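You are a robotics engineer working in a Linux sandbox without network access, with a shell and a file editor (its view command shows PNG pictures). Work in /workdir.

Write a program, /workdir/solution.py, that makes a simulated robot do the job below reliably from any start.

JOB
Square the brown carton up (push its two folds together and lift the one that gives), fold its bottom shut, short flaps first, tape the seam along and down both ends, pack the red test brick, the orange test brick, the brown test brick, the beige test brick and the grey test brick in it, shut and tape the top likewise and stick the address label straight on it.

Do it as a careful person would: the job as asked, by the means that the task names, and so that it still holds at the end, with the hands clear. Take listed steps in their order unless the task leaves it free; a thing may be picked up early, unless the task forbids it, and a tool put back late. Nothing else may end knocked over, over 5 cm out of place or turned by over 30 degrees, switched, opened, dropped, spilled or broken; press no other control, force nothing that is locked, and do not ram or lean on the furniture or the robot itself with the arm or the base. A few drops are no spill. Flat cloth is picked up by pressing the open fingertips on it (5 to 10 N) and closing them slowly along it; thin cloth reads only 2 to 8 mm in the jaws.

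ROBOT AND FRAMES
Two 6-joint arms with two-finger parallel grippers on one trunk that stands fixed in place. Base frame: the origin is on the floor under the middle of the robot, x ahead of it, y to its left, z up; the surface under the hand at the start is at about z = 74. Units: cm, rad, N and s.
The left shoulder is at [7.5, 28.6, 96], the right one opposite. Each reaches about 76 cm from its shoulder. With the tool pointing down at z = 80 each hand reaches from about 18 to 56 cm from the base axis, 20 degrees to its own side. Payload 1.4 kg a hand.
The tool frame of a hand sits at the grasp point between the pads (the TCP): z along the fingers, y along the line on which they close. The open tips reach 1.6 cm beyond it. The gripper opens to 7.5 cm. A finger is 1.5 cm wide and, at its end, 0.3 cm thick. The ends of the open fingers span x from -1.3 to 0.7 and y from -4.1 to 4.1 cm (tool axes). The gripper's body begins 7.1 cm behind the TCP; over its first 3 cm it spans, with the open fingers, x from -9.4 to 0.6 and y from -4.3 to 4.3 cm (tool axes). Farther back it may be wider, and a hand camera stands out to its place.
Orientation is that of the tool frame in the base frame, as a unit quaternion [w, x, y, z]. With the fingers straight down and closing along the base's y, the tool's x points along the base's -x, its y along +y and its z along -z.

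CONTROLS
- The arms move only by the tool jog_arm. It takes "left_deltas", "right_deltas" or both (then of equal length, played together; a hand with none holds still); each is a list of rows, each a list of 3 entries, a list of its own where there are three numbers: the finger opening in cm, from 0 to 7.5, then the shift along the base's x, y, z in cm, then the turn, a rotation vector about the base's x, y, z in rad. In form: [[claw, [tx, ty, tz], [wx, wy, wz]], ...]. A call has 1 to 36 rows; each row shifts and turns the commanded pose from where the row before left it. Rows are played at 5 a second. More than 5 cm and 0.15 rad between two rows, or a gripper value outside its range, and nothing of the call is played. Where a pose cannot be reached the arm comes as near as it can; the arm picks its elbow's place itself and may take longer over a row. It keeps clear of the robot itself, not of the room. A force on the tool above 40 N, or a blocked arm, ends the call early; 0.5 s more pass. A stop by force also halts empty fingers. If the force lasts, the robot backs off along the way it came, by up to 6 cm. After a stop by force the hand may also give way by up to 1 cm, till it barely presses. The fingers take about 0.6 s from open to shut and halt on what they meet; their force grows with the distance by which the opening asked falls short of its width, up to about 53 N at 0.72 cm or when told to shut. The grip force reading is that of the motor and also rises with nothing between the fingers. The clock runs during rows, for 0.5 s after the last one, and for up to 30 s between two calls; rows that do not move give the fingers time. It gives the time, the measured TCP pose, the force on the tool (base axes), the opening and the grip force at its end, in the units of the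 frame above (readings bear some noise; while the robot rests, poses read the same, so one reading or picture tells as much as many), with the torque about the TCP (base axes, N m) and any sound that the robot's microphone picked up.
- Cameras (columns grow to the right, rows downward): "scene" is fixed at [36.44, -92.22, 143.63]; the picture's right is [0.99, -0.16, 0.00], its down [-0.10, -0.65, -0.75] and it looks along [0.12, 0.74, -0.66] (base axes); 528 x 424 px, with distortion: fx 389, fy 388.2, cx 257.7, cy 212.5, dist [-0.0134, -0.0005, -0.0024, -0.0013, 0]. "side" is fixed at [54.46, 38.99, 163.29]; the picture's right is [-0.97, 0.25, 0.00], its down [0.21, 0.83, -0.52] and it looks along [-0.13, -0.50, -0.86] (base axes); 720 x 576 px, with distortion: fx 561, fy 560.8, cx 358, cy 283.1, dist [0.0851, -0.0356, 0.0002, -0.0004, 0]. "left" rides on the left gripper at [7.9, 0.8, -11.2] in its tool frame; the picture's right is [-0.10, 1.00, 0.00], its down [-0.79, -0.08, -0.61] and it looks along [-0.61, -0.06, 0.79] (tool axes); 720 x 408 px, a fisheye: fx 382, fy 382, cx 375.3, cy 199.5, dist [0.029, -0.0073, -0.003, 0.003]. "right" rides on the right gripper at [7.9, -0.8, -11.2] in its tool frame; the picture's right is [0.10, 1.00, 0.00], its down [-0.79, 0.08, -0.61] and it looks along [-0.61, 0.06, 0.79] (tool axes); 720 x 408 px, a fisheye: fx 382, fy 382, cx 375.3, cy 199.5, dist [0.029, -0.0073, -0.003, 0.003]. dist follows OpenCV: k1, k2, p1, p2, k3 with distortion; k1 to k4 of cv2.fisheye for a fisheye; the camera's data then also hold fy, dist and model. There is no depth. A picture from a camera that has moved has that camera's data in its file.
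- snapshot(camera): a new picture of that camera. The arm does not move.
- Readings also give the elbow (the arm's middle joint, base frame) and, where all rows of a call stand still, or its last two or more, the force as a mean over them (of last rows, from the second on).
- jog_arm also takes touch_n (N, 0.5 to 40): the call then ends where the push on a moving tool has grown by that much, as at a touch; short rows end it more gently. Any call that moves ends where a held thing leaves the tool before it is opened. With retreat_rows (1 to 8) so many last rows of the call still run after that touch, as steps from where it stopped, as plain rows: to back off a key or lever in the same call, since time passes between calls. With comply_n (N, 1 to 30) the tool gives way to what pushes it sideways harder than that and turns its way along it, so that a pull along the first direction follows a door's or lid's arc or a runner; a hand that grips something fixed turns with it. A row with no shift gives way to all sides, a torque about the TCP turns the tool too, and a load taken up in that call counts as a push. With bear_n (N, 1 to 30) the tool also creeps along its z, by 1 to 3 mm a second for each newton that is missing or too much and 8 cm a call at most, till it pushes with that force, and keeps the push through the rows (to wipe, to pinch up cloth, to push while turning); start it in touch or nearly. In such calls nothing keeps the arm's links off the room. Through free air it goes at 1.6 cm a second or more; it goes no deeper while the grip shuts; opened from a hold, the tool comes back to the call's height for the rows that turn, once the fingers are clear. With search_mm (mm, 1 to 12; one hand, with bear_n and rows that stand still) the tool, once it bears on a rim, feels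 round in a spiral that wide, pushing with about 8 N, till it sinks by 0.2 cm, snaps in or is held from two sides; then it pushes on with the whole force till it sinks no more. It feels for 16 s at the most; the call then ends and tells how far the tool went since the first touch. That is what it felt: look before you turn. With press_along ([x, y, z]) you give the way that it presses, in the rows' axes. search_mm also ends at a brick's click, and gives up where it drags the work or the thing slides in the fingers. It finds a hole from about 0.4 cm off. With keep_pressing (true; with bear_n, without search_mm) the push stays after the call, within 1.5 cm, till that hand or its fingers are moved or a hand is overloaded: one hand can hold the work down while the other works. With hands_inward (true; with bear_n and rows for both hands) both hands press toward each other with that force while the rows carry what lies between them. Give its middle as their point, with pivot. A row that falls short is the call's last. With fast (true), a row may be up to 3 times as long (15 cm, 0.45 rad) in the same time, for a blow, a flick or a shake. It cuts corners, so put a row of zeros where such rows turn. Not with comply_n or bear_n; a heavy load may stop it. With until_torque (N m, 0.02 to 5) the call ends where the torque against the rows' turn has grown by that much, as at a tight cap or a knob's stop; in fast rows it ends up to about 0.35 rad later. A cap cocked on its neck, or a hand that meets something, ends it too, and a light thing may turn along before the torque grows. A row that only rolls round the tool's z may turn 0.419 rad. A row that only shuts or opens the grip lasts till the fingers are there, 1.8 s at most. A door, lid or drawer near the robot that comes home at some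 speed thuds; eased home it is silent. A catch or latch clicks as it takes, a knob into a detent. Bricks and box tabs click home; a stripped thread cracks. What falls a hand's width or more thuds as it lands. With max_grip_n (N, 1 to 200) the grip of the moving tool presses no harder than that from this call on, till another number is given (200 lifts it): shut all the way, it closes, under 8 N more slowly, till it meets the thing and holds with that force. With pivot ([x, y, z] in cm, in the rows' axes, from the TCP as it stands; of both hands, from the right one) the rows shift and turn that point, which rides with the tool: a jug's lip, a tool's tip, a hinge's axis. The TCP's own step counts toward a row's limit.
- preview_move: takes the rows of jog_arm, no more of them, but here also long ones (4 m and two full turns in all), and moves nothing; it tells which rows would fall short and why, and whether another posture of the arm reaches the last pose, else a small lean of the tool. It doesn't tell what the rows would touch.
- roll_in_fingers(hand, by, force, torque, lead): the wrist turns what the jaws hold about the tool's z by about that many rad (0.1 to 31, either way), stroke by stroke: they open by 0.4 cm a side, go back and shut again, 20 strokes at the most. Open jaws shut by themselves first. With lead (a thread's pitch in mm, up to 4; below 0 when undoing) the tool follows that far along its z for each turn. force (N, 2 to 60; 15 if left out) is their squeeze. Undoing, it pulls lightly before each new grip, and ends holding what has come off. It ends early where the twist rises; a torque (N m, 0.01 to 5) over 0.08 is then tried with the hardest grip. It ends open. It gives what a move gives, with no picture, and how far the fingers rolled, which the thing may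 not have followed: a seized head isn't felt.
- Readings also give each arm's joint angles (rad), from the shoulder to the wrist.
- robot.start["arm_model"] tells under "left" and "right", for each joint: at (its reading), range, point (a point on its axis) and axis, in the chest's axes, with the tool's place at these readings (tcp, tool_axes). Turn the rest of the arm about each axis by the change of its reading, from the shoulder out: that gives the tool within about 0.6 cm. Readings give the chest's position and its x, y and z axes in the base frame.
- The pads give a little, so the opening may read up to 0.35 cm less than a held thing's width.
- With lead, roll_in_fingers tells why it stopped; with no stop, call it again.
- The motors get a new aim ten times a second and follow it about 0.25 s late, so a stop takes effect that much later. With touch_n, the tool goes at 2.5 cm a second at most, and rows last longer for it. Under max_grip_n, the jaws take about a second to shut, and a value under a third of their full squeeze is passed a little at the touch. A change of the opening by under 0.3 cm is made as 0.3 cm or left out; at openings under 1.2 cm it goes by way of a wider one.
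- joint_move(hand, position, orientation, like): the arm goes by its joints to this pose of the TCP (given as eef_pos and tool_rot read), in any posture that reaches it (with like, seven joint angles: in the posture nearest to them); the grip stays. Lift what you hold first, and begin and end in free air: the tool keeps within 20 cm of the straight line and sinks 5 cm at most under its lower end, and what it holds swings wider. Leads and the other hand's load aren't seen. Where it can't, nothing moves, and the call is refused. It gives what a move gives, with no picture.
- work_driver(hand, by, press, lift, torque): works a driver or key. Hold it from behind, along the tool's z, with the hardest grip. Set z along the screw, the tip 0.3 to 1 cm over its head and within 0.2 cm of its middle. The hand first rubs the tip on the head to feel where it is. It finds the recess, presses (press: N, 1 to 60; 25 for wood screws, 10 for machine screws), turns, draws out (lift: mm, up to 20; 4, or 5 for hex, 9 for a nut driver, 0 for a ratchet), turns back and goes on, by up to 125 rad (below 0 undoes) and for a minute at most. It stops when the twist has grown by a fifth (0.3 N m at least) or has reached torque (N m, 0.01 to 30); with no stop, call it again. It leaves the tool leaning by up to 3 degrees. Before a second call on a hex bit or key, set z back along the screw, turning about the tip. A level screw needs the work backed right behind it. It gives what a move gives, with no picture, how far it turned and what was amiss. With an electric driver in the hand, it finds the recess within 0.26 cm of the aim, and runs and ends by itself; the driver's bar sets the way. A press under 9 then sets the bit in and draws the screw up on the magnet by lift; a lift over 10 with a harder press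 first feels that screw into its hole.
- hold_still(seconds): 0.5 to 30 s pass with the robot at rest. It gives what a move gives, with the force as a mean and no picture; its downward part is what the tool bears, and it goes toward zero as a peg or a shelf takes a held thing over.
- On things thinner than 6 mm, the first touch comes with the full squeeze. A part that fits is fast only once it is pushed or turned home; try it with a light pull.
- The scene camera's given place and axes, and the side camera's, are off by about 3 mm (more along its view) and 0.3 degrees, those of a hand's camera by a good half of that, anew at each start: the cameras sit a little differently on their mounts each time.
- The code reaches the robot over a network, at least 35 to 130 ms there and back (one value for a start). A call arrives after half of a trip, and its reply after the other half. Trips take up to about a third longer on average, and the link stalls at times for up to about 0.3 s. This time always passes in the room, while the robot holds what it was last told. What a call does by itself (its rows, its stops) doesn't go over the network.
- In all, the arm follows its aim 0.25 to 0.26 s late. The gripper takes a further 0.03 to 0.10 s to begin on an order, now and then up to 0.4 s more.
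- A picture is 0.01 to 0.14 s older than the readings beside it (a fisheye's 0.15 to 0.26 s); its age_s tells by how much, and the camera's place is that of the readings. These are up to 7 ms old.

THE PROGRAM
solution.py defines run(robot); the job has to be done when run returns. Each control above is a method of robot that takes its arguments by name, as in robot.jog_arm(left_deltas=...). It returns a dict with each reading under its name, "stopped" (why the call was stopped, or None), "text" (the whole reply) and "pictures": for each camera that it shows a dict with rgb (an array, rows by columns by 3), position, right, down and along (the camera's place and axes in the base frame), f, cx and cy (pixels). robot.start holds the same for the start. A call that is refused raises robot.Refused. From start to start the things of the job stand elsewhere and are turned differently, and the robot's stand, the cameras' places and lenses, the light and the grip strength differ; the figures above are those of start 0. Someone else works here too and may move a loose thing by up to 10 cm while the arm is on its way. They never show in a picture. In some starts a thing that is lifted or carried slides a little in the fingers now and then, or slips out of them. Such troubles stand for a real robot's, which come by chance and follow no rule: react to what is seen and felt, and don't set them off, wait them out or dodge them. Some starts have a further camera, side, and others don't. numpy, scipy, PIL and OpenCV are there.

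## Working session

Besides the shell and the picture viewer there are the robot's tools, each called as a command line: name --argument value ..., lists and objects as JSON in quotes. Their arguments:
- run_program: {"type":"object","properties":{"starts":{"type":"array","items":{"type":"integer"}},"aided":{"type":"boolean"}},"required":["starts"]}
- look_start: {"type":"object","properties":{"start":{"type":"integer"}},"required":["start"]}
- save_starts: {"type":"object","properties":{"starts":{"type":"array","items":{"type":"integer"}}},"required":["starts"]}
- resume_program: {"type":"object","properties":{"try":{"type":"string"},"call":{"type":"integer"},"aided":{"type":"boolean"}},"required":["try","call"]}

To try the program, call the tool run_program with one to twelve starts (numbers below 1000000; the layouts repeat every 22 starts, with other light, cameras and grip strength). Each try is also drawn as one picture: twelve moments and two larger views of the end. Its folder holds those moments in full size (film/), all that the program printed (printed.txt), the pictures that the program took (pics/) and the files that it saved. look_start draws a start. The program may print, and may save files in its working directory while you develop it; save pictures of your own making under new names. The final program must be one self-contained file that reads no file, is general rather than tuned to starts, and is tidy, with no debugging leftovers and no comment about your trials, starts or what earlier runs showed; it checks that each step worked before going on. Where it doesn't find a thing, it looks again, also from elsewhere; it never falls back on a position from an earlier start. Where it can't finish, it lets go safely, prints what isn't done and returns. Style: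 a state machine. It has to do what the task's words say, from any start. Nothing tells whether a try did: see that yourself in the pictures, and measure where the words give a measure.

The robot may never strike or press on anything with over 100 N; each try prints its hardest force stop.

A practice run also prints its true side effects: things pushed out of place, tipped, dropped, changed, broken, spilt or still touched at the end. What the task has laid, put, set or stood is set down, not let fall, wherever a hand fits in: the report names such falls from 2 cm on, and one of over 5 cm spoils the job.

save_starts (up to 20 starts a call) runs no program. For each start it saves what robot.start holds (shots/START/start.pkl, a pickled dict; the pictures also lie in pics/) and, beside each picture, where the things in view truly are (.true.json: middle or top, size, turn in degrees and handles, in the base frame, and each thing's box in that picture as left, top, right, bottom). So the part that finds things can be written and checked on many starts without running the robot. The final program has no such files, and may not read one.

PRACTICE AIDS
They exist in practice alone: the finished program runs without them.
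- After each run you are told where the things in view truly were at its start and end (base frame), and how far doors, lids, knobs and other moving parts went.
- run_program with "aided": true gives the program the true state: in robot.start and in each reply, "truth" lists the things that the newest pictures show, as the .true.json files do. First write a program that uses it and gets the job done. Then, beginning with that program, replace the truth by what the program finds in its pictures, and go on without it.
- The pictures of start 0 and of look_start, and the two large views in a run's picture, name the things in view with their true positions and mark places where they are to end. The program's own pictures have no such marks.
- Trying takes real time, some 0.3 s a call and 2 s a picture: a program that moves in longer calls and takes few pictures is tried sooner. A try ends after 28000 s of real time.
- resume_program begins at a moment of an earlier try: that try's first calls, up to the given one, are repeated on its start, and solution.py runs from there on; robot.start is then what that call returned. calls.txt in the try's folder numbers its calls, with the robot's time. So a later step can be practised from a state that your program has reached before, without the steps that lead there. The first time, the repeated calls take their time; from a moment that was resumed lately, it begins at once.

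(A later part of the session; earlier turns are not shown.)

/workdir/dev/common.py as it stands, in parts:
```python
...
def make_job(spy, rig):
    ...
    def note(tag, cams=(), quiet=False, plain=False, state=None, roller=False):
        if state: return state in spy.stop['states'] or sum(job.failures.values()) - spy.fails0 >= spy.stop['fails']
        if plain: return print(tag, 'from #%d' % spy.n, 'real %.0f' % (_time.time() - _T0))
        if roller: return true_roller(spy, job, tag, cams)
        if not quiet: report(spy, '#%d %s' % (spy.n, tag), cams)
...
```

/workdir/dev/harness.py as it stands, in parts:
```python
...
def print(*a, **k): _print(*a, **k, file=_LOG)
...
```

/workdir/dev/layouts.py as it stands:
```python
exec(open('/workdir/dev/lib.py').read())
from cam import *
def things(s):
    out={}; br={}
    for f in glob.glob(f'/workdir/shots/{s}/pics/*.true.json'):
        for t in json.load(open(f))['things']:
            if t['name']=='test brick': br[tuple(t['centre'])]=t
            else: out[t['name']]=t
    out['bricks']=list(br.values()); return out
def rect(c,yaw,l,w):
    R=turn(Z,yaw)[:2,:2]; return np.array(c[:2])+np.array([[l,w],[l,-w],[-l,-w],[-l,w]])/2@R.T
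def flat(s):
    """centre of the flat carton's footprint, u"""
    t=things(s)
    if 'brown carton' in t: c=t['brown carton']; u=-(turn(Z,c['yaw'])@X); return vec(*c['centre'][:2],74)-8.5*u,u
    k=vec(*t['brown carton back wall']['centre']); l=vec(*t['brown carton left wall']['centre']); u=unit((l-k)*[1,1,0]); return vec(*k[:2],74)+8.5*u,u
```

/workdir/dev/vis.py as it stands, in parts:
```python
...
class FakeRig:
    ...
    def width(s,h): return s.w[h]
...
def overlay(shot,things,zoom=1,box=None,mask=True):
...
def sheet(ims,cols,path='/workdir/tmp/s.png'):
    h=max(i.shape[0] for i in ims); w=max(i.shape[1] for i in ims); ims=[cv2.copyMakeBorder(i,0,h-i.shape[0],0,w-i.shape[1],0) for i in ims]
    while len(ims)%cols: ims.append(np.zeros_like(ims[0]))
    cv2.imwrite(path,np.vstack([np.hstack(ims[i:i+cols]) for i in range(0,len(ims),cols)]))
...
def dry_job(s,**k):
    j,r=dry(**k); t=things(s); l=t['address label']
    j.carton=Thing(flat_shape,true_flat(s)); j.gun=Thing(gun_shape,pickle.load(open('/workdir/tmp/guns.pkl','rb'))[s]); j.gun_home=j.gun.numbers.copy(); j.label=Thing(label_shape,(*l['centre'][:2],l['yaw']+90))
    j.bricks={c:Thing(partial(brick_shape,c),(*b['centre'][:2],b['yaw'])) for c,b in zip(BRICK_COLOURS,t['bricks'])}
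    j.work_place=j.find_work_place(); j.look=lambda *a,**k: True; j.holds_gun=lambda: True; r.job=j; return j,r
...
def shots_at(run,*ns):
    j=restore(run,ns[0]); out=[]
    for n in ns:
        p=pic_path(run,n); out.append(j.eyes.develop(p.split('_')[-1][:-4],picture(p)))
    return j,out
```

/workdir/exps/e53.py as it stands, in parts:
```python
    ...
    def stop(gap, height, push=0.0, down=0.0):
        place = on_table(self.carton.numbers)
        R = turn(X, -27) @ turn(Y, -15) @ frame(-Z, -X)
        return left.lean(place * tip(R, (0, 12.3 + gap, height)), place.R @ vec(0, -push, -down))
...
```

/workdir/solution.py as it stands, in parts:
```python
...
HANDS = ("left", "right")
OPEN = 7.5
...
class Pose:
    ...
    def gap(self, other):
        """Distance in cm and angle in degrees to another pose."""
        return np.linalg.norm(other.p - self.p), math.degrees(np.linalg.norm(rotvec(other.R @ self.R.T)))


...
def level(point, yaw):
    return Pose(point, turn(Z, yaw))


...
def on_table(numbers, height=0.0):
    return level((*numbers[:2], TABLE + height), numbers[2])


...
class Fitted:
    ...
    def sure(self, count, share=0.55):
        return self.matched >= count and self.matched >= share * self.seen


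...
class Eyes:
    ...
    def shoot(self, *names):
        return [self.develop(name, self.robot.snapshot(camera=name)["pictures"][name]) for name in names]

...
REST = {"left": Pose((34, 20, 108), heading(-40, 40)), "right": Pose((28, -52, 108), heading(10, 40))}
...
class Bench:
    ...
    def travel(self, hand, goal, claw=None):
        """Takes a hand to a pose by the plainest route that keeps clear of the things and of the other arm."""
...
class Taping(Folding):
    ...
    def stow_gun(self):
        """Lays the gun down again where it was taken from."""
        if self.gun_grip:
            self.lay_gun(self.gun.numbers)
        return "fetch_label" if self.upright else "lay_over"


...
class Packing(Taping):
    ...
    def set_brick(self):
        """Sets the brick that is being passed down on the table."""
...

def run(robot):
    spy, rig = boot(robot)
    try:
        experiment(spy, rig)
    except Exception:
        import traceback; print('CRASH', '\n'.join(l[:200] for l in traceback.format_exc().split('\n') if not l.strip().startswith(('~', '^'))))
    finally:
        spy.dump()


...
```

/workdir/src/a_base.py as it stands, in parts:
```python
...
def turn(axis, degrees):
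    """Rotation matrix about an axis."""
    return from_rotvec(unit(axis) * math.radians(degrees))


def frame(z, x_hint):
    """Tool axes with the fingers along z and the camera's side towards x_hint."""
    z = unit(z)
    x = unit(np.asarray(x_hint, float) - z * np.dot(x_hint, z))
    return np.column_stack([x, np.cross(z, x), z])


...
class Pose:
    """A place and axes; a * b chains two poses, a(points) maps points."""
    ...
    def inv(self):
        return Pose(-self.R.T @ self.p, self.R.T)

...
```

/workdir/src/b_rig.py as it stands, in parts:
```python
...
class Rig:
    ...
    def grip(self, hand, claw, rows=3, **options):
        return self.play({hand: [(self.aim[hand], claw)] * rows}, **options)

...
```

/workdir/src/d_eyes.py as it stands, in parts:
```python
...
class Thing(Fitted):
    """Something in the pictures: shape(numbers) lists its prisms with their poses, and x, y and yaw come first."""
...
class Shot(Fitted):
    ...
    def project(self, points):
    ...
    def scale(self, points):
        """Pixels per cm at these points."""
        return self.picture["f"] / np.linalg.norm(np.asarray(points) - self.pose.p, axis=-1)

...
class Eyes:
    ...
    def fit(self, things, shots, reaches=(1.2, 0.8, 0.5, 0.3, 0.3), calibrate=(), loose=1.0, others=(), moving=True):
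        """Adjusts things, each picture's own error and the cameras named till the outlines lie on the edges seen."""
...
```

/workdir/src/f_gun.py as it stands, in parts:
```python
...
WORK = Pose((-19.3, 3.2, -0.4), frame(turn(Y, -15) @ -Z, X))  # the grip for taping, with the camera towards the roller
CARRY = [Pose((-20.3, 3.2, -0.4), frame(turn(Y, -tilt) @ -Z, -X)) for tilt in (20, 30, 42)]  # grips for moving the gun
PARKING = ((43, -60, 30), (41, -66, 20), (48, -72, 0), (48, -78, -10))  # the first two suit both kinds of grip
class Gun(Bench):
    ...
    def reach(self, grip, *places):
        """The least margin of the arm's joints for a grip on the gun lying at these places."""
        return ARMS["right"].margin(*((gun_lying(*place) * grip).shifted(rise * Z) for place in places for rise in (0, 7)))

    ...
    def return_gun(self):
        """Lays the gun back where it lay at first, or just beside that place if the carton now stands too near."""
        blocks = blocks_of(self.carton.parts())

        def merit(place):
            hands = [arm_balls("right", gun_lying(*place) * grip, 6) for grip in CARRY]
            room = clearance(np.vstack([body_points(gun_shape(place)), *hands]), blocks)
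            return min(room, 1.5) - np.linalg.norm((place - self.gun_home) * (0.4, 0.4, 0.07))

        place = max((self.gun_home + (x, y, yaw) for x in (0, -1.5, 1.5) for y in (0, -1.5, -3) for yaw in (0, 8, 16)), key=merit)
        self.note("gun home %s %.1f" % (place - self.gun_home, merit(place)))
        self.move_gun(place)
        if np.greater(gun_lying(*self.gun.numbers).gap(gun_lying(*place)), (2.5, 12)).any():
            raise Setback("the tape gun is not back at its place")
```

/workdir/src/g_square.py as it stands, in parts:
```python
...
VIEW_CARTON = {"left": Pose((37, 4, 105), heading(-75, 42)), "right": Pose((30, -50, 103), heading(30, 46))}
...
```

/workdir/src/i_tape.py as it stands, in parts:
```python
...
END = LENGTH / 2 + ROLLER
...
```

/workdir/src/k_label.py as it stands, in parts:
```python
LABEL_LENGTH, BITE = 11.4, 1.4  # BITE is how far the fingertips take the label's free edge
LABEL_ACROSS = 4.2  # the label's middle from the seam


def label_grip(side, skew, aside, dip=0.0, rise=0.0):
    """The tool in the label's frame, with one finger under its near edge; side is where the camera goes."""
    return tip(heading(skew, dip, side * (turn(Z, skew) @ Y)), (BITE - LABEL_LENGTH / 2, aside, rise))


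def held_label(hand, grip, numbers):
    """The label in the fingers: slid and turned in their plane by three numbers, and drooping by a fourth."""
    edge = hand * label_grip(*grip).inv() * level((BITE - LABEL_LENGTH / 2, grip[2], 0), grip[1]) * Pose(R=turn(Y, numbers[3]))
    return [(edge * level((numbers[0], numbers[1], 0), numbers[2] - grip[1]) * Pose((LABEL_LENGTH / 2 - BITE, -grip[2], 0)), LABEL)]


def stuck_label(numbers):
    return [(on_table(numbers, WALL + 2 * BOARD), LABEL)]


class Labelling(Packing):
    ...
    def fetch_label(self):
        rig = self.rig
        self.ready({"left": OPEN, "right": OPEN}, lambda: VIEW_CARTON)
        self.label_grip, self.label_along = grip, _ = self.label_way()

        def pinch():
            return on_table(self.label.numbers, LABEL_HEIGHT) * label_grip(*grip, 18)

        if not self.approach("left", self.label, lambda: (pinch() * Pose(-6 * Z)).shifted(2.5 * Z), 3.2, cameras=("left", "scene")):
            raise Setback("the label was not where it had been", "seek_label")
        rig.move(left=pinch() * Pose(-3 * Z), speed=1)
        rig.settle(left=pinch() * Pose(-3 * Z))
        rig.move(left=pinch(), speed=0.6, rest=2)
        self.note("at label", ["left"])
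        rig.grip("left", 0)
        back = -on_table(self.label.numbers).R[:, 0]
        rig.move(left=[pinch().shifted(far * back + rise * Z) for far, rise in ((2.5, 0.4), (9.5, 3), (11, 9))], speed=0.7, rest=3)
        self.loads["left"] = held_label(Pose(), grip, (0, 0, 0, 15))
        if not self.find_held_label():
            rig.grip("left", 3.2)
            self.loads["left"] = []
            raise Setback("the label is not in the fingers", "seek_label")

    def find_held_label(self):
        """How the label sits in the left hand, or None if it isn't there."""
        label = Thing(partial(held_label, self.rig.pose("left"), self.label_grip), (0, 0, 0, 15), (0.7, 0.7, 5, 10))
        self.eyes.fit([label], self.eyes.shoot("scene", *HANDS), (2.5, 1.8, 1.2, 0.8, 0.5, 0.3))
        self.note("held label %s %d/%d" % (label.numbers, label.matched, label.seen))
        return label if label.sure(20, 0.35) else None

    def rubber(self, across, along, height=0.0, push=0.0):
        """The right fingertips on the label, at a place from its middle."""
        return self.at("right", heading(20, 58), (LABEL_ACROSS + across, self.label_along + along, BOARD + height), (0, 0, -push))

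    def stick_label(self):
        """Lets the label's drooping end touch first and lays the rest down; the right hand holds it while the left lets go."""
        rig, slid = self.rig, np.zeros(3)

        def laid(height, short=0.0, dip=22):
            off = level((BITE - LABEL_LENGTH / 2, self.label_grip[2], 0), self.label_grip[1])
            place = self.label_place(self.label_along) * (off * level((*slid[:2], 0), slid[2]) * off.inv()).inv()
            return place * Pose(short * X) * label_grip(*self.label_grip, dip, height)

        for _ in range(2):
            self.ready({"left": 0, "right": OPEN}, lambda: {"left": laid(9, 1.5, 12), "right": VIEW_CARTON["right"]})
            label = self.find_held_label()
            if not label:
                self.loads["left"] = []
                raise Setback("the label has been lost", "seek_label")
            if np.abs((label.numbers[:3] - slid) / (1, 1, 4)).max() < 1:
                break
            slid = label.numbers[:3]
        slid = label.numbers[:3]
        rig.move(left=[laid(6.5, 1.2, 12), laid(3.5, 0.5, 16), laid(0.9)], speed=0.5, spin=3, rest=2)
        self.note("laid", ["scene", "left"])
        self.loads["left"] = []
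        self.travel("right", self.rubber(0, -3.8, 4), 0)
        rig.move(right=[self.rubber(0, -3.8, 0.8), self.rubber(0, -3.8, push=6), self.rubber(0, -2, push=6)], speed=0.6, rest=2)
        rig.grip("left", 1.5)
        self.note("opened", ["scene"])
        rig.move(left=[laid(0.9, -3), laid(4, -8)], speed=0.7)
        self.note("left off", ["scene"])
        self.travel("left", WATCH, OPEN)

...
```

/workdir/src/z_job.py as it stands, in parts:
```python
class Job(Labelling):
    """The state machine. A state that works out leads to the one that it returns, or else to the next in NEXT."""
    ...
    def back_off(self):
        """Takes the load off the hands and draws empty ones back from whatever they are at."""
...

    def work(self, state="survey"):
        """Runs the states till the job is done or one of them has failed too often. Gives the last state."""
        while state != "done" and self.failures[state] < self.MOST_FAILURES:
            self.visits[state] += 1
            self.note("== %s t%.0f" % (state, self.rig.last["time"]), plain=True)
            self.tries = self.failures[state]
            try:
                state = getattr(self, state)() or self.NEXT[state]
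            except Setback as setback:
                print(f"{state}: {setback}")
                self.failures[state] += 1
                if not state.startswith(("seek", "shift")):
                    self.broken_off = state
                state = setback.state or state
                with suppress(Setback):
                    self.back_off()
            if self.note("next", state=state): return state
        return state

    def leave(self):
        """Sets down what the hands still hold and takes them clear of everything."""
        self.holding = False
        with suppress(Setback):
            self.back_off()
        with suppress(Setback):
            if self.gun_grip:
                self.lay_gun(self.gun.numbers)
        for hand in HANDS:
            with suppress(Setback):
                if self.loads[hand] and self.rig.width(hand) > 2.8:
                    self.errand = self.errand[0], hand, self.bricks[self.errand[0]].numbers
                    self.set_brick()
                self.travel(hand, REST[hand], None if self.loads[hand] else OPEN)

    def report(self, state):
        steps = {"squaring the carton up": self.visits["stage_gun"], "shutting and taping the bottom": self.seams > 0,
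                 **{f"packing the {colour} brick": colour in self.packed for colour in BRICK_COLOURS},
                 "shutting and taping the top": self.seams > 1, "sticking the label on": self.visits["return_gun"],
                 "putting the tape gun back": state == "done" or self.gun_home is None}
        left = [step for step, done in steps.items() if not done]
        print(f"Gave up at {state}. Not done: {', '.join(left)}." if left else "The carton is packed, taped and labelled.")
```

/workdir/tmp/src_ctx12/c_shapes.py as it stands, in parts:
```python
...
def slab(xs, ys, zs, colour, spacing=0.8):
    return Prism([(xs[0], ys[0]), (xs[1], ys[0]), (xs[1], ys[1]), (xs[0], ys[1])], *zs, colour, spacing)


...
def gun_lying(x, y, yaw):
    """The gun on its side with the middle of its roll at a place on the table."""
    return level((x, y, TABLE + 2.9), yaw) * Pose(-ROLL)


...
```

View /workdir/tmp/s.png

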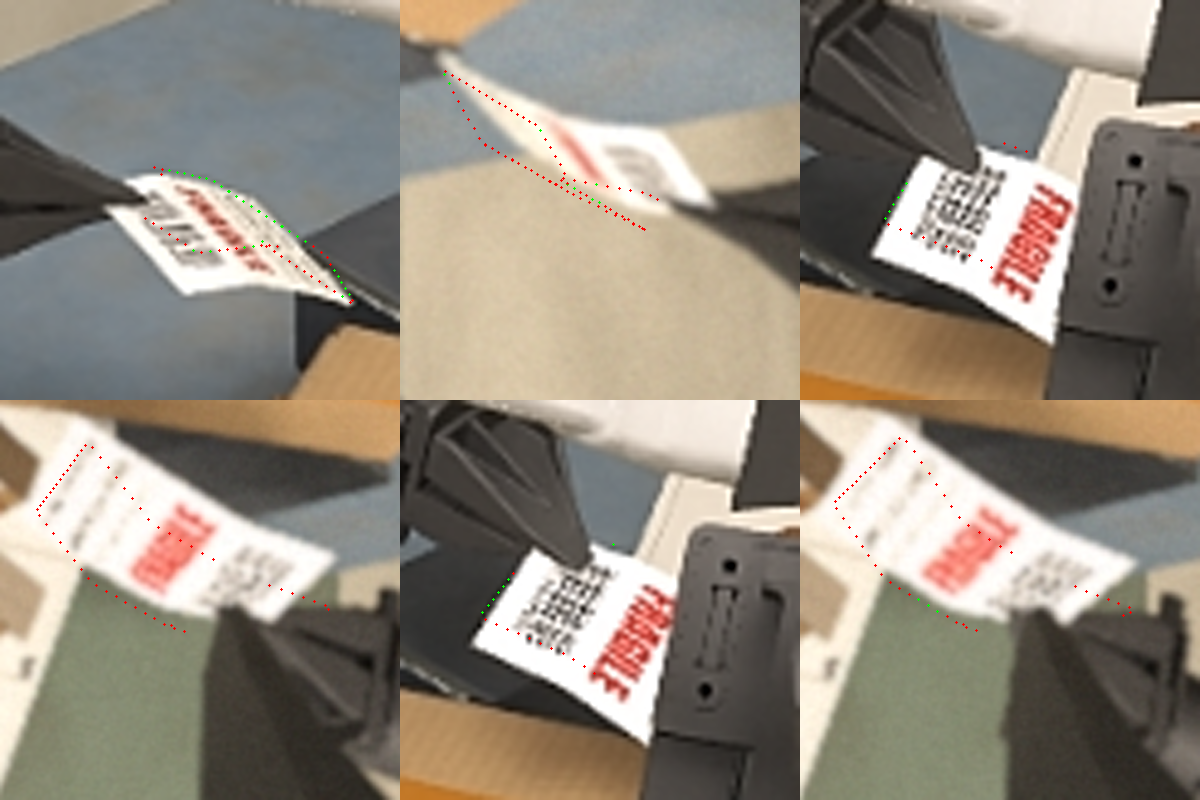

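```bash
cd /workdir && grep -n "VIEW_CARTON =" -A2 src/*.py; cat > tmp/t46.py <<'E'
exec(open('/workdir/dev/vis.py').read())
L=11.4/3; PIECE=slab((0,L),(-3.8,3.8),(-.02,.02),'white',.6)
def bent(pose,bends):
    parts=[]
    for bend in (0,*bends):
        pose=pose*Pose(R=turn(Y,bend)); parts.append((pose,PIECE)); pose=pose*Pose(L*X)
    return parts
def held2(hand,grip,n):
    return bent(hand*label_grip(*grip).inv()*Pose((BITE-LABEL_LENGTH/2+n[0],grip[2]+n[1],0),turn(Z,n[2])@turn(X,n[3]))*Pose((-BITE,-grip[2],0)),n[4:])
ims=[]
for ns in ((579,581),(587,589),(595,597)):
    j,shots=shots_at('071_start154',*ns)
    for r in (0,18):
        t=Thing(partial(held2,j.rig.pose('left'),j.label_grip),(0,0,0,r,18,12),(0.5,0.5,4,12,12,12))
        for s in shots: s.wobble[:]=0
        j.eyes.fit([t],shots,(2,1.5,1.2,.8,.5,.3)); print(ns,r,t.numbers,t.matched,t.seen,[(s.matched,s.seen) for s in shots])
    c=t.parts()[1][0].p
    for s in shots:
        u=s.project(c[None])[0].astype(int); w=int(np.clip(s.scale(c)*8,40,130)); x0,y0=max(0,u[0]-w),max(0,u[1]-w)
        ims.append(overlay(s,[t],zoom=200/w,box=(x0,y0,x0+2*w,y0+2*w),mask=False))
sheet(ims,3)
E
python3 tmp/t46.py
```

```text
src/g_square.py:4:VIEW_CARTON = {"left": Pose((37, 4, 105), heading(-75, 42)), "right": Pose((30, -50, 103), heading(30, 46))}
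src/g_square.py-5-FOLD_LIMIT = 135
src/g_square.py-6-
(579, 581) 0 [-0.13 -0.08 -4.56 -0.04 14.15 30.16] 100 140 [(38, 65), (62, 75)]
(579, 581) 18 [-0.63 -0.72 -1.68 12.87 14.36  4.81] 103 110 [(49, 52), (54, 58)]
(587, 589) 0 [ 0.13 -0.74 -1.87 12.98 14.61  6.11] 54 68 [(16, 16), (38, 52)]
(587, 589) 18 [ 0.13 -0.74 -1.89 13.04 14.68  6.04] 54 68 [(16, 16), (38, 52)]
(595, 597) 0 [ 0.12 -0.48 -1.69 13.04 13.99  6.13] 55 69 [(16, 17), (39, 52)]
(595, 597) 18 [ 0.11 -0.48 -1.58 13.09 14.14  6.18] 56 69 [(16, 17), (40, 52)]
```

View /workdir/tmp/s.png

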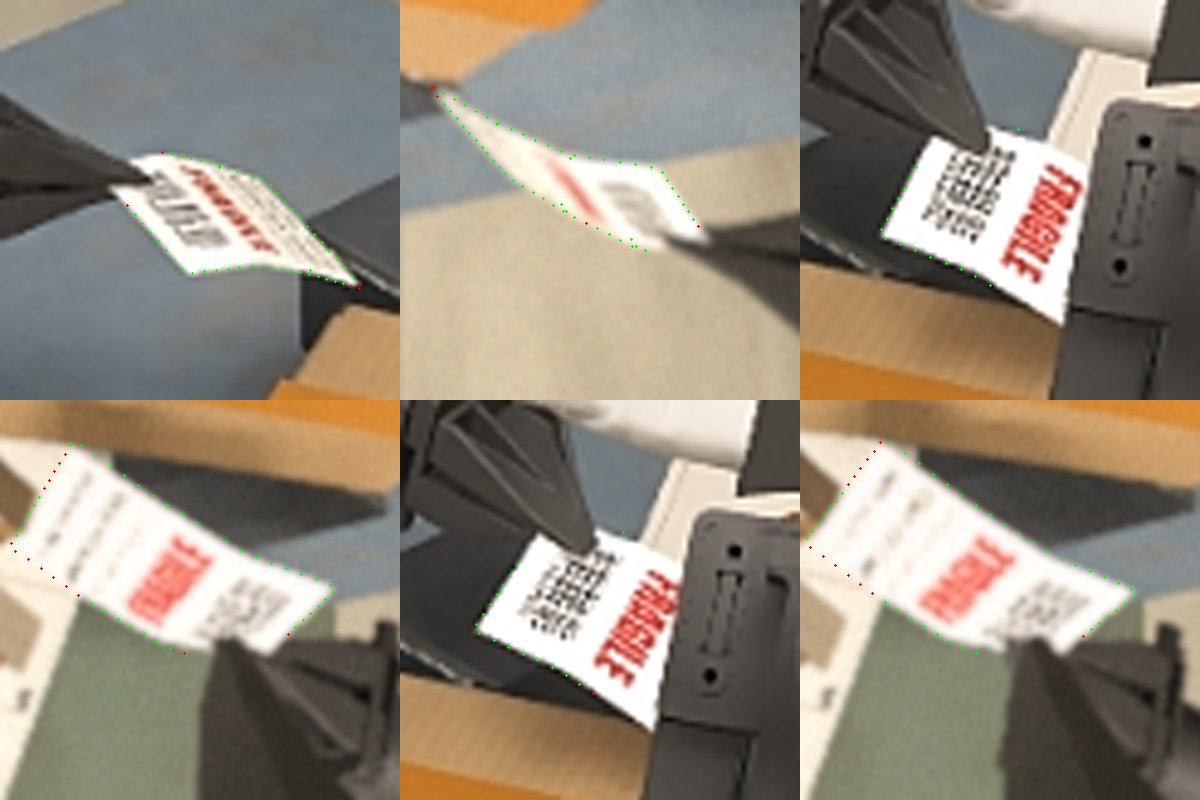

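```bash
cd /workdir && cat src/g_square.py; cat tmp/t43.py
```

```text
SEAM = 28  # the carton's turn at the work place, at which both hands reach all along its seam
VIEW_CARTON = {"left": Pose((37, 4, 105), heading(-75, 42)), "right": Pose((30, -50, 103), heading(30, 46))}
FOLD_LIMIT = 135


def standing(upright, place, flaps):
    return Thing(partial(standing_shape, upright), (*place, 90 if upright else 85, *flaps), (1 if upright else 8, 15, 15, 15, 15), hinges=[4, 5, 6, 7])


def at_left_fold(place, gap=0.0, height=0.0, push=0.0, down=0.0, tilt=27):
    """The command that sets the closed left fingertips on the table by the flat carton's left fold."""
    R = turn(X, -tilt) @ turn(Y, -15) @ frame(-Z, -X)
    return ARMS["left"].lean(place * tip(R, (-1, 12.3 + gap, height)), place.R @ vec(0, -push, -down))


def at_right_fold(place, claw, angle, push=0.0, down=0.0, gap=0.0, rise=0.0):
    """The command that holds the right fold at an angle: against the closed fingers, or between the open ones."""
    R = turn(X, 14 if claw else -3) @ turn(Y, -32) @ frame(-Z, -X)
    point = vec(-1, -12.2 - gap - (0 if claw else 0.4), rise - np.interp(angle, (2, 10, 30), (0.3, 0.6, 1.5))) + 17 * (turn(X, -angle) @ -Y)
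    return ARMS["right"].lean(place * tip(R, point + claw / 2 * R[:, 1]), place.R @ vec(0, push, -down), place(point))


class Squaring(Gun):
    """From the flat carton to one that stands square and bottom up at the work place."""

    def squaring_room(self, numbers):
        """Above 0 where the carton can be squared up, and 1 or more where there is room and reach to spare."""
        place = on_table(numbers)
        folded = body_points(tube_shape((*numbers[:3], FOLD_LIMIT)))
        hand = arm_balls("left", at_left_fold(place, gap=1.5), 0)
        room = clearance(np.vstack([folded, hand]), self.obstacles())
        reach = min(ARMS["left"].margin(at_left_fold(place, 1, push=15, down=10)),
                    ARMS["right"].margin(*(at_right_fold(place, *state) for state in ((0, 10, 21), (OPEN, 30, 0, 0, 1), (OPEN, 80, 0, 0, 2, 6)))))
        return min((room - 1.5) / 2.5, (reach - 3) / 14, (place((0, 12, 0))[0] - 35.5) / 2.5)

    def squaring_place(self):
        """The nearest good place for squaring the carton up, at the turn that it has."""
        x, y, yaw = self.carton.numbers[:3]
        if self.squaring_room((x, y, yaw)) > 0.3:
            return vec(x, y, yaw)
        return max((vec(a, b, yaw) for a in range(38, 52, 2) for b in range(-38, -12, 2)),
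                   key=lambda p: min(self.squaring_room(p), 1) - 0.01 * math.hypot(p[0] - x, p[1] - y) - 0.025 * max(46 - p[0], 0))

    def find_work_place(self):
        """Where the carton stands while it is folded, taped and packed."""
        for y in range(-26, -38, -1):
            if clearance(body_points(carton(level((44.5, y, TABLE + WALL), SEAM), SPREAD, SHUT)), self.obstacles()) > 4.5:
                break
        return vec(44.5, y, SEAM)

    def clear_gun(self):
        """Moves the gun out of the way of the carton and the hands."""
        room = Block(on_table(self.squaring_place()) * Pose(-11 * Y), (29, 46, 40))
        lying = Block(on_table(self.carton.numbers) * Pose(-8.5 * Y), (28, 43, 40))
        self.move_gun(next((p for p in PARKING if clearance(body_points(gun_shape(p)), [room, lying]) > 0.5), PARKING[-1]))

    def slide_carton(self):
        """Slides the flat carton under the open fingertips of the right hand to where it can be squared up."""
        rig, arm, goal = self.rig, ARMS["right"], self.squaring_place()
        if np.allclose(goal, self.carton.numbers[:3]):
            return
        self.carton = Thing(flat_shape, self.carton.numbers[:3])
        tool = tip(heading(0, 62), (0, -8.5, 1.0))
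        if not self.approach("right", self.carton, lambda: on_table(self.carton.numbers, 9) * tool, OPEN):
            raise Setback("the carton was not where it had been", "seek_carton")
        start, end = on_table(self.carton.numbers), on_table(goal) * Pose(-1.3 * X)
        routes = [[start, start.shifted(start.R @ vec(back, -right, 0)), end] for back, right in ((0, 0.5), (0, 3), (0, 7), (-4, 3))]

        def room(route):
            steps = [a.towards(b, t) for a, b in zip(route, route[1:]) for t in (0.4, 0.7, 1)]
            points = np.vstack([body_points(flat_shape((*s.p[:2], yaw_of(s)))) for s in steps])
            return min(clearance(points, self.obstacles() + blocks_of(self.gun.parts())), 1.5)

        route = max(routes, key=room)
        self.note("route %.1f to %s" % (room(route), goal))
        rig.move(right=[(start * tool).shifted(2 * Z), arm.lean(start * tool, -7 * Z)], speed=1.2, rest=2)
        rig.move(right=[arm.lean(b * tool, 4 * unit(b.p - a.p) - 7 * Z) for a, b in zip(route, route[1:])], speed=1.2, rest=3)
        rig.move(right=[rig.pose("right").shifted(-0.5 * Z), (end * tool).shifted(12 * Z)], speed=2, rest=2)
        self.carton.numbers[:3] = goal
        if not self.look(self.carton, "right", "scene"):
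            raise Setback("the carton was not seen after sliding it", "seek_carton")
        if self.squaring_room(self.carton.numbers) < min(0, self.squaring_room(goal)) - 0.2 - 0.3 * self.tries:
            raise Setback("the carton did not slide to its place")

    def face_folds(self):
        """Takes the open hands over the two folds of the lying carton and finds it afresh. Gives the angle between its walls."""
        self.carton = tube = Thing(tube_shape, np.r_[self.carton.numbers, 2][:4], (20,), hinges=[3])
        for _ in range(3):
            place, opened = on_table(tube.numbers), tube.numbers[3]
            ready = {"left": at_left_fold(place, 3 + opened / 20, 9), "right": at_right_fold(place, OPEN, opened + 6, gap=1, rise=7)}
            for hand in HANDS:
                self.travel(hand, ready[hand], OPEN)
            self.rig.settle(**ready)
            if not self.look(tube, *HANDS, count=60):
                break
            if place.gap(on_table(tube.numbers))[0] < 2 and abs(tube.numbers[3] - opened) < 15:
                return tube.numbers[3]
        raise Setback("the carton was not where it had been", "seek_carton")

    def set_left_at_fold(self):
        place = on_table(self.carton.numbers)
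        self.rig.move(left=[at_left_fold(place, 1.2, 4), at_left_fold(place, 0.9, 1.5)], claws={"left": 0}, speed=1.2)
        self.rig.move(left=at_left_fold(place, 0.8, down=3), speed=0.4)

    def press_folds(self, claw, *steps, speed=0.8):
        """Each step is the right fold's angle and the forces, inward and downward, on it. Gives the gap between the hands."""
        rig, place, tilt = self.rig, on_table(self.carton.numbers), (27, 22, 32)[self.tries % 3]
        if not rig.move(left=[at_left_fold(place, 0.8, 0, 0.72 * push, 6 + push / 5, tilt) for _, push, _ in steps],
                        right=[at_right_fold(place * Pose(1.1 * Y), claw, *step) for step in steps], speed=speed, rest=2):
            raise Setback("the hands were stopped at the folds")
        self.note("th %d" % steps[-1][0])
        return (rig.pose("left")(TIP) - rig.pose("right")(TIP)) @ place.R[:, 1]

    def open_carton(self):
        """Pushes the two folds together and lifts the right one, which gives, so far that it does not lie flat again."""
        rig, opened = self.rig, self.face_folds()
        if opened > 16:
            return
        if self.squaring_room(self.carton.numbers) < -0.9 and self.visits["slide_carton"] < 4:
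            raise Setback("the carton has been moved", "slide_carton")
        place = on_table(self.carton.numbers)
        self.set_left_at_fold()
        rig.move(right=[at_right_fold(place, 0, opened, gap=1.5, rise=rise) for rise in (4, 1.3)], claws={"right": 0}, speed=1.2)
        rig.move(right=at_right_fold(place, 0, opened, gap=1.2), speed=0.4)
        flat = self.press_folds(0, (opened, 0, 0), (opened, 6, 0), speed=0.6)
        force = 23 if opened < 6 else 12
        self.press_folds(0, (opened + 7, 6, 0), (opened + 8, 9, 0))
        closer = flat - self.press_folds(0, (opened + 10, force, 0), (opened + 13, force, 0), (opened + 16, force - 3, 0), (34, 10, 0), (42, 6, 0), speed=1.5)
        self.note("closer %.1f" % closer)
        if not 2.5 < closer < 7:
            self.press_folds(0, (opened, 5, 0), (opened, 0, 0))
            raise Setback("the carton did not open")
        self.press_folds(0, (52, 5, 0), (64, 4, 0), (77, 4, 1), speed=1.2)
        self.press_folds(0, (70, 0, 0), (50, 0, 0), (35, 0, 0), speed=1.8)
        rig.move(right=[at_right_fold(place, 0, 30, gap=2.5), at_right_fold(place, 0, 30, gap=2, rise=6)], left=at_left_fold(place, 1.5, 1), speed=2)
        self.carton.numbers[3] = 22

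    def square(self):
        """Hooks the right fold and takes it far past square, from where the tube springs back to square."""
        rig, opened = self.rig, self.face_folds()
        if opened < 10:
            raise Setback("the carton lies flat", "open_carton")
        place = on_table(self.carton.numbers)
        self.set_left_at_fold()
        rig.move(right=at_right_fold(place, OPEN, opened, gap=1), speed=1.5)
        steps = ((opened, 2, 0), (35, 3, 0), (45, 5, 0), (60, 5, 0), (70, 5, 2), (80, 4, 6), (90, 4, 10))
        self.press_folds(OPEN, *(step for step in steps if step[0] >= min(opened, 90)))
        place = place * Pose(1.1 * Y)
        rig.move(left=[at_left_fold(place, 2, 3, tilt=35), at_left_fold(place, 4, 7, tilt=35), at_left_fold(place, 13, 13)])
        rig.move(left=VIEW_CARTON["left"].shifted(10 * Y - 6 * Z), claws={"left": OPEN})
        rig.move(right=[at_right_fold(place, OPEN, a, 2, down) for a, down in ((105, 10), (120, 9), (FOLD_LIMIT, 8))], speed=1, rest=4)
        self.note("over")
        rig.move(right=[at_right_fold(place, OPEN, a, rise=rise) for a, rise in ((128, 1), (112, 2), (98, 2.5), (90, 7))], speed=1.5, rest=4)
        self.carton.numbers[3] = 85
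        if not self.look(self.carton, "left", "scene", count=60):
            raise Setback("the carton was not seen after squaring it", "seek_carton")
        self.note("rest %s" % self.carton.numbers)
        if self.carton.numbers[3] < 74:
            raise Setback("the carton does not stay square")

    def tip_up(self, depth, bend):
        """Pinches the upper flap of the lying carton and stands the carton on its far end at the work place.

        depth is how far that end lies from the middle of the walls; the flap ends bent in by bend degrees."""
        rig, landing = self.rig, on_table(self.work_place) * Pose((2 - WIDTH / 2, 0, 0))

        def path(side, skew, along, dip):
            shear = -8.5 * math.cos(math.radians(self.carton.numbers[3]))
            start, poses = on_table(self.carton.numbers) * Pose((depth, shear, 0)), []
            for part, angle, bent, lift in ((0, 0, -dip, 0), (0.1, 20, -dip / 2, 2), (0.6, 40, -8, 2.5), (1, 55, -7, 2),
                                            (1, 68, 0.1 * bend, 0.3), (1, 80, 0.6 * bend, -0.6), (1, 90, bend, -0.7)):
                walls = start.towards(landing, part).shifted(lift * Z) * Pose(R=turn(Y, angle)) * Pose((-depth, 0, WIDTH / 2))
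                flap = walls * Pose((-WALL / 2, 0, LONG), turn(Y, -bent))
                poses.append(flap * Pose((-6.4, along + shear, 0), turn(Z, skew) @ frame(X, side * Y)))
            level_with_flap = poses[0].shifted((TABLE + WIDTH + 0.2 - poses[0].p[2]) * Z)
            return [level_with_flap * Pose(-5 * Z), level_with_flap, *poses]

        def merit(way):
            side, skew, along, dip = way
            poses = path(*way)
            margin = ARMS["right"].margin(*poses)
            margin = ease("right", *poses[:4]) if margin > 5 else margin
            return min(margin, 11) - abs(skew) / 12 - abs(along) / 3 - dip / 6

        way = max(((side, side * skew, side * along, dip) for side in (1, -1) for skew in (12, 0, -15, -30) for along in (-2, 1.5, 5) for dip in (15, 22, 29)), key=merit)
        self.note("way %d %d %d %d" % way + " %.0f" % ease("right", *path(*way)))
        if not self.approach("right", self.carton, lambda: path(*way)[0].shifted(4 * Z), OPEN, cameras=("left", "scene")):
            raise Setback("the carton was not where it had been", "seek_carton")
        ahead, inside, grip, *swing = path(*way)
        rig.move(right=[ahead, inside], speed=1.5)
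        rig.move(right=grip.shifted(-0.3 * Z), speed=1, claws={"right": 0}, rest=3)
        self.note("pinched %.2f" % rig.width("right"))
        if rig.width("right") < 0.12:
            rig.move(right=ahead, claws={"right": OPEN})
            raise Setback("the flap is not in the fingers")
        rig.move(right=swing, speed=1.2, spin=4, rest=2)
        self.note("stood")
        rig.move(right=rig.pose("right"), speed=0.7)
        rig.grip("right", 5)
        rig.move(right=(swing[-1] * Pose(-5 * Z)).turned(turn(landing.R[:, 1], -15)).shifted(2 * Z), speed=2)

    def stand_up(self):
        self.work_place = self.find_work_place()
        self.tip_up(WALL / 2 + FLAP, 16)
        self.carton = standing(False, self.work_place, SPREAD)
        self.inspect()

    def inspect(self):
        """Finds the standing carton's place and its flaps' angles."""
        for hand in reversed(HANDS):
            self.travel(hand, VIEW_CARTON[hand], OPEN)
        self.rig.wait(0.5)
        if not self.look(self.carton, "scene", *HANDS, count=100):
            raise Setback("the carton does not stand at the work place", "seek_carton")
        self.note("inspected")
exec(open('/workdir/dev/vis.py').read())
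for s in (0,13,19,11):
    j,r=dry_job(s,**VIEW_CARTON)
    for g in CARRY:
        j.gun_grip=g; L=gun_lying(*j.gun_home)
        print(s,[round(ARMS['right'].margin(p)) for p in (L*g,j.with_gun(L),j.with_gun(L.shifted(3*Z)),(L*g).shifted(7*Z))],'park',round(j.reach(g,PARKING[1])), round(j.reach(g,PARKING[0])))
```

```bash
cd /workdir && cat > tmp/t47.py <<'E'
exec(open('/workdir/dev/vis.py').read())
for s in range(22):
    j,r=dry_job(s,**VIEW_CARTON); out=[]
    for g in CARRY+[WORK]+[Pose((-20.3, 3.2, -0.4), frame(turn(Y, -t) @ -Z, -X)) for t in (52,60)]:
        j.gun_grip=g; L=gun_lying(*j.gun_home)
        out.append(round(min(j.reach(g,j.gun_home),j.reach(g,PARKING[1]))))
    print(s,j.gun_home.round(),out,'work at home',round(j.reach(WORK,j.gun_home)), 'wp',j.work_place)
E
python3 tmp/t47.py
```

```text
0 [ 55. -64.  37.] [-72, -68, -65, -66, -66, -69] work at home -66 wp [ 44.5 -26.   28. ]
1 [ 57. -47.  10.] [22, 25, 27, -21, 26, 24] work at home -21 wp [ 44.5 -26.   28. ]
2 [ 57. -54.   7.] [22, 25, 27, -15, 26, 24] work at home -15 wp [ 44.5 -26.   28. ]
3 [ 57. -60.  11.] [10, 25, 27, -6, 26, 24] work at home -6 wp [ 44.5 -26.   28. ]
4 [ 52. -52.  10.] [22, 25, 27, -9, 26, 24] work at home -9 wp [ 44.5 -26.   28. ]
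5 [ 57. -67.  10.] [-39, -16, 12, -9, 26, 24] work at home -9 wp [ 44.5 -32.   28. ]
6 [ 63. -59.  13.] [-37, -9, 24, -10, 26, 24] work at home -10 wp [ 44.5 -26.   28. ]
7 [ 56. -46.  12.] [22, 25, 27, -18, 26, 24] work at home -18 wp [ 44.5 -26.   28. ]
8 [ 52. -52.  10.] [22, 25, 27, -9, 26, 24] work at home -9 wp [ 44.5 -26.   28. ]
9 [ 52. -52.  11.] [22, 25, 27, -9, 26, 24] work at home -9 wp [ 44.5 -26.   28. ]
10 [ 56. -52.  10.] [22, 25, 27, -14, 26, 24] work at home -14 wp [ 44.5 -26.   28. ]
11 [ 61. -62.  16.] [-47, -23, 4, -17, 26, 24] work at home -17 wp [ 44.5 -26.   28. ]
12 [ 47. -58.  27.] [22, 25, 27, 19, 26, 24] work at home 19 wp [ 44.5 -26.   28. ]
13 [ 67. -59.  14.] [-72, -44, -11, -37, 15, 24] work at home -37 wp [ 44.5 -26.   28. ]
14 [ 57. -49.  29.] [22, 25, 27, 5, 26, 24] work at home 5 wp [ 44.5 -26.   28. ]
15 [ 49. -62. -16.] [22, 25, 27, -28, 26, 24] work at home -28 wp [ 44.5 -26.   28. ]
16 [ 54. -60.  -5.] [22, 25, 27, -23, 26, 24] work at home -23 wp [ 44.5 -26.   28. ]
17 [ 65. -50.  11.] [1, 25, 27, -20, 26, 24] work at home -20 wp [ 44.5 -26.   28. ]
18 [ 64. -49.   6.] [22, 25, 27, -27, 26, 24] work at home -27 wp [ 44.5 -26.   28. ]
19 [ 59. -66.  16.] [-57, -36, -12, -31, 7, 22] work at home -31 wp [ 44.5 -26.   28. ]
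20 [ 57. -45.   9.] [22, 25, 27, -24, 26, 24] work at home -24 wp [ 44.5 -26.   28. ]
21 [ 56. -53. -12.] [22, 25, 27, -40, 26, 24] work at home -40 wp [ 44.5 -26.   28. ]
```

```bash
cd /workdir && python3 - <<'E'
import re
def sub(f,a,b,c=1):
    s=open(f).read(); assert a in s,(f,a); open(f,'w').write(s.replace(a,b,c))
k='src/k_label.py'
s=open(k).read()
a=s.index('def held_label'); b=s.index('def stuck_label')
s=s[:a]+'''def held_label(hand, grip, numbers):
    """The label in the fingers: slid and turned in their plane by three numbers, sagging sideways by a fourth and bent by two more."""
    pinch = Pose((BITE - LABEL_LENGTH / 2 + numbers[0], grip[2] + numbers[1], 0), turn(Z, numbers[2]) @ turn(X, numbers[3]))
    poses = [hand * label_grip(*grip).inv() * pinch * Pose((-BITE, -grip[2], 0))]
    for bend in numbers[4:]:
        poses.append(poses[-1] * Pose(LABEL_LENGTH / 3 * X, turn(Y, bend)))
    return [(pose, LABEL_THIRD) for pose in poses]


'''+s[b:]
s=s.replace("LABEL_ACROSS = 4.2  # the label's middle from the seam\n","LABEL_ACROSS = 4.0  # the label's middle from the seam\nLABEL_THIRD = slab((0, LABEL_LENGTH / 3), (-3.8, 3.8), (-0.02, 0.02), \"white\", 0.6)\n")
s=s.replace('held_label(Pose(), grip, (0, 0, 0, 15))','held_label(Pose(), grip, (0, 0, 0, 0, 14, 6))')
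a=s.index('        label = Thing(partial(held_label'); b=s.index('    def rubber')
s=s[:a]+'''        shape, shots, fits = partial(held_label, self.rig.pose("left"), self.label_grip), self.eyes.shoot(*self.eyes.fixed, "right"), []
        for yaw, sag in itertools.product((0, -10, 10), (0, -9, 9)):
            fits.append(Thing(shape, (0, 0, yaw, 5 * self.label_grip[2] + sag, 14, 6), (0.6, 0.6, 8, 12, 10, 10)))
            self.eyes.fit(fits[-1:], shots, (2.0, 1.5, 1.2, 0.8, 0.5, 0.3))
        label = max(fits, key=lambda fit: fit.matched ** 2 / max(fit.seen, 1))
        self.note("held label %s %d/%d" % (label.numbers, label.matched, label.seen))
        return label if label.sure(20, 0.45) else None

'''+s[b:]
s=s.replace('''            off = level((BITE - LABEL_LENGTH / 2, self.label_grip[2], 0), self.label_grip[1])
''','''            off = Pose((BITE - LABEL_LENGTH / 2, self.label_grip[2], 0))
''')
s=s.replace('''            if np.abs((label.numbers[:3] - slid) / (1, 1, 4)).max() < 1:
                break
            slid = label.numbers[:3]
        slid = label.numbers[:3]
''','''            slid, before = label.numbers[:3] if label.sure(35, 0.68) else slid, slid
            if np.abs((slid - before) / (1, 1, 4)).max() < 1:
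                break
''')
open(k,'w').write(s)
sub('src/f_gun.py','''        if np.greater(gun_lying(*self.gun.numbers).gap(gun_lying(*place)), (2.5, 12)).any():''','''        if np.greater(on_table(self.gun.numbers).gap(on_table(self.gun_home)), (3.6 + 0.2 * self.tries, 22)).any():''')
z='src/z_job.py'
s=open(z).read()
a=s.index('    def work('); b=s.index('    def report')
s=s[:a]+'''    def work(self, state="survey"):
        """Runs the states till the job is done or one of them has failed too often. Gives the last state."""
        while state != "done":
            step = state, self.seams, len(self.packed)
            self.tries = self.failures[step]
            if self.tries == self.MOST_FAILURES:
                break
            self.visits[state] += 1
            self.note("== %s t%.0f" % (state, self.rig.last["time"]), plain=True)
            try:
                state = getattr(self, state)() or self.NEXT[state]
            except Setback as setback:
                print(f"{state}: {setback}")
                self.failures[step] += 1
                if not state.startswith(("seek", "shift")):
                    self.broken_off = state
                state = setback.state or state
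                with suppress(Setback):
                    self.back_off()
            if self.note("next", state=state): return state
        return state

    def leave(self):
        """Sets down what the hands still hold and takes them clear of everything."""
        self.holding = False
        with suppress(Setback):
            self.back_off()
        with suppress(Setback):
            self.stow_gun()
        for hand in HANDS:
            with suppress(Setback):
                if self.loads[hand] and self.rig.width(hand) > 2.8:
                    self.errand = self.errand[0], hand, self.bricks[self.errand[0]].numbers
                    self.set_brick()
                self.travel(hand, REST[hand], None if self.loads[hand] else OPEN)

'''+s[b:]+'''

def run(robot):
    job = Job(robot)
    state = job.work()
    if state != "survey":
        job.leave()
    job.report(state)
'''
open(z,'w').write(s)
E
cat > dev/final <<'E'
#!/usr/bin/env python3
"""Builds the final solution.py from src, without the development notes."""
import glob,re,sys
s=''.join(open(f).read() for f in sorted(glob.glob('/workdir/src/*.py')))
s=''.join(l for l in s.splitlines(True) if 'self.note(' not in l)
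out=sys.argv[1] if len(sys.argv)>1 else '/workdir/solution.py'
open(out,'w').write(s); compile(s,out,'exec'); print('built',out,s.count('\n'),'lines')
E
chmod +x dev/final; dev/final tmp/final.py
cat > tmp/t46.py <<'E'
exec(open('/workdir/dev/vis.py').read())
for ns in ((579,581),(587,589),(595,597)):
    j,shots=shots_at('071_start154',*ns); j.eyes.shoot=lambda *a:shots; t0=time.time(); j.find_held_label(); print(time.time()-t0)
# a label that is not there
j,shots=shots_at('071_start154',565,567); j2,_=shots_at('071_start154',587); j2.eyes.shoot=lambda *a:shots; j2.find_held_label()
E
python3 tmp/t46.py; cat dev/ol; grep -n "failures" dev/common.py
```

```text
built tmp/final.py 2175 lines
   note held label [-0.7  -0.81 -1.65 12.81 14.45  4.67] 103/110
0.4311056137084961
   note held label [ 0.15 -0.77 -1.97 12.98 14.64  5.58] 54/68
0.40959644317626953
   note held label [ 0.11 -0.51 -1.41 13.05 14.45  5.79] 56/69
0.4035224914550781
   note held label [ 0.39  0.24 -6.07 34.08 11.4   4.55] 18/80
#!/bin/bash
# print a try's log, trimmed: dev/ol 056_start88 [width] [from pattern] [to pattern]
cd /workdir; cat runs/$1/log.txt | sed -E 's/ ?stops so far: [0-9]+(, the hardest at [0-9]+ N)?( \/\/ )?/ /' | grep -v '^#[0-9]* t[0-9]* \(jog\|hol\) .* $' | sed -n "/${3:-.}/,${4:+/$4/}$([ -z "$4" ] && echo '$')p" | sed -E 's/; (pe gun|carton) \[[^]]*\] yaw [-0-9.]+ tilt 0//; s/\b(kbf|fbf|lbf|rbf) (89|90|91); //g' | cut -c1-${2:-200}
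55:        if state: return state in spy.stop['states'] or sum(job.failures.values()) - spy.fails0 >= spy.stop['fails']
59:    job.note = note; spy.fails0 = sum(job.failures.values())
```

```bash
cd /workdir && sed -i 's/^LABEL_ACROSS = 4.0 /LABEL_ACROSS = 3.6 /' src/k_label.py && cat > tmp/full.py <<'E'
def experiment(spy, rig):
    job = make_job(spy, rig); spy.stop.update(states=(), fails=7)
    state = job.work(); print('== END', state, '#%d' % spy.n)
    if state == 'done': job.leave()
    job.report(state)
E
dev/x < tmp/full.py
```

```text
built e70
```

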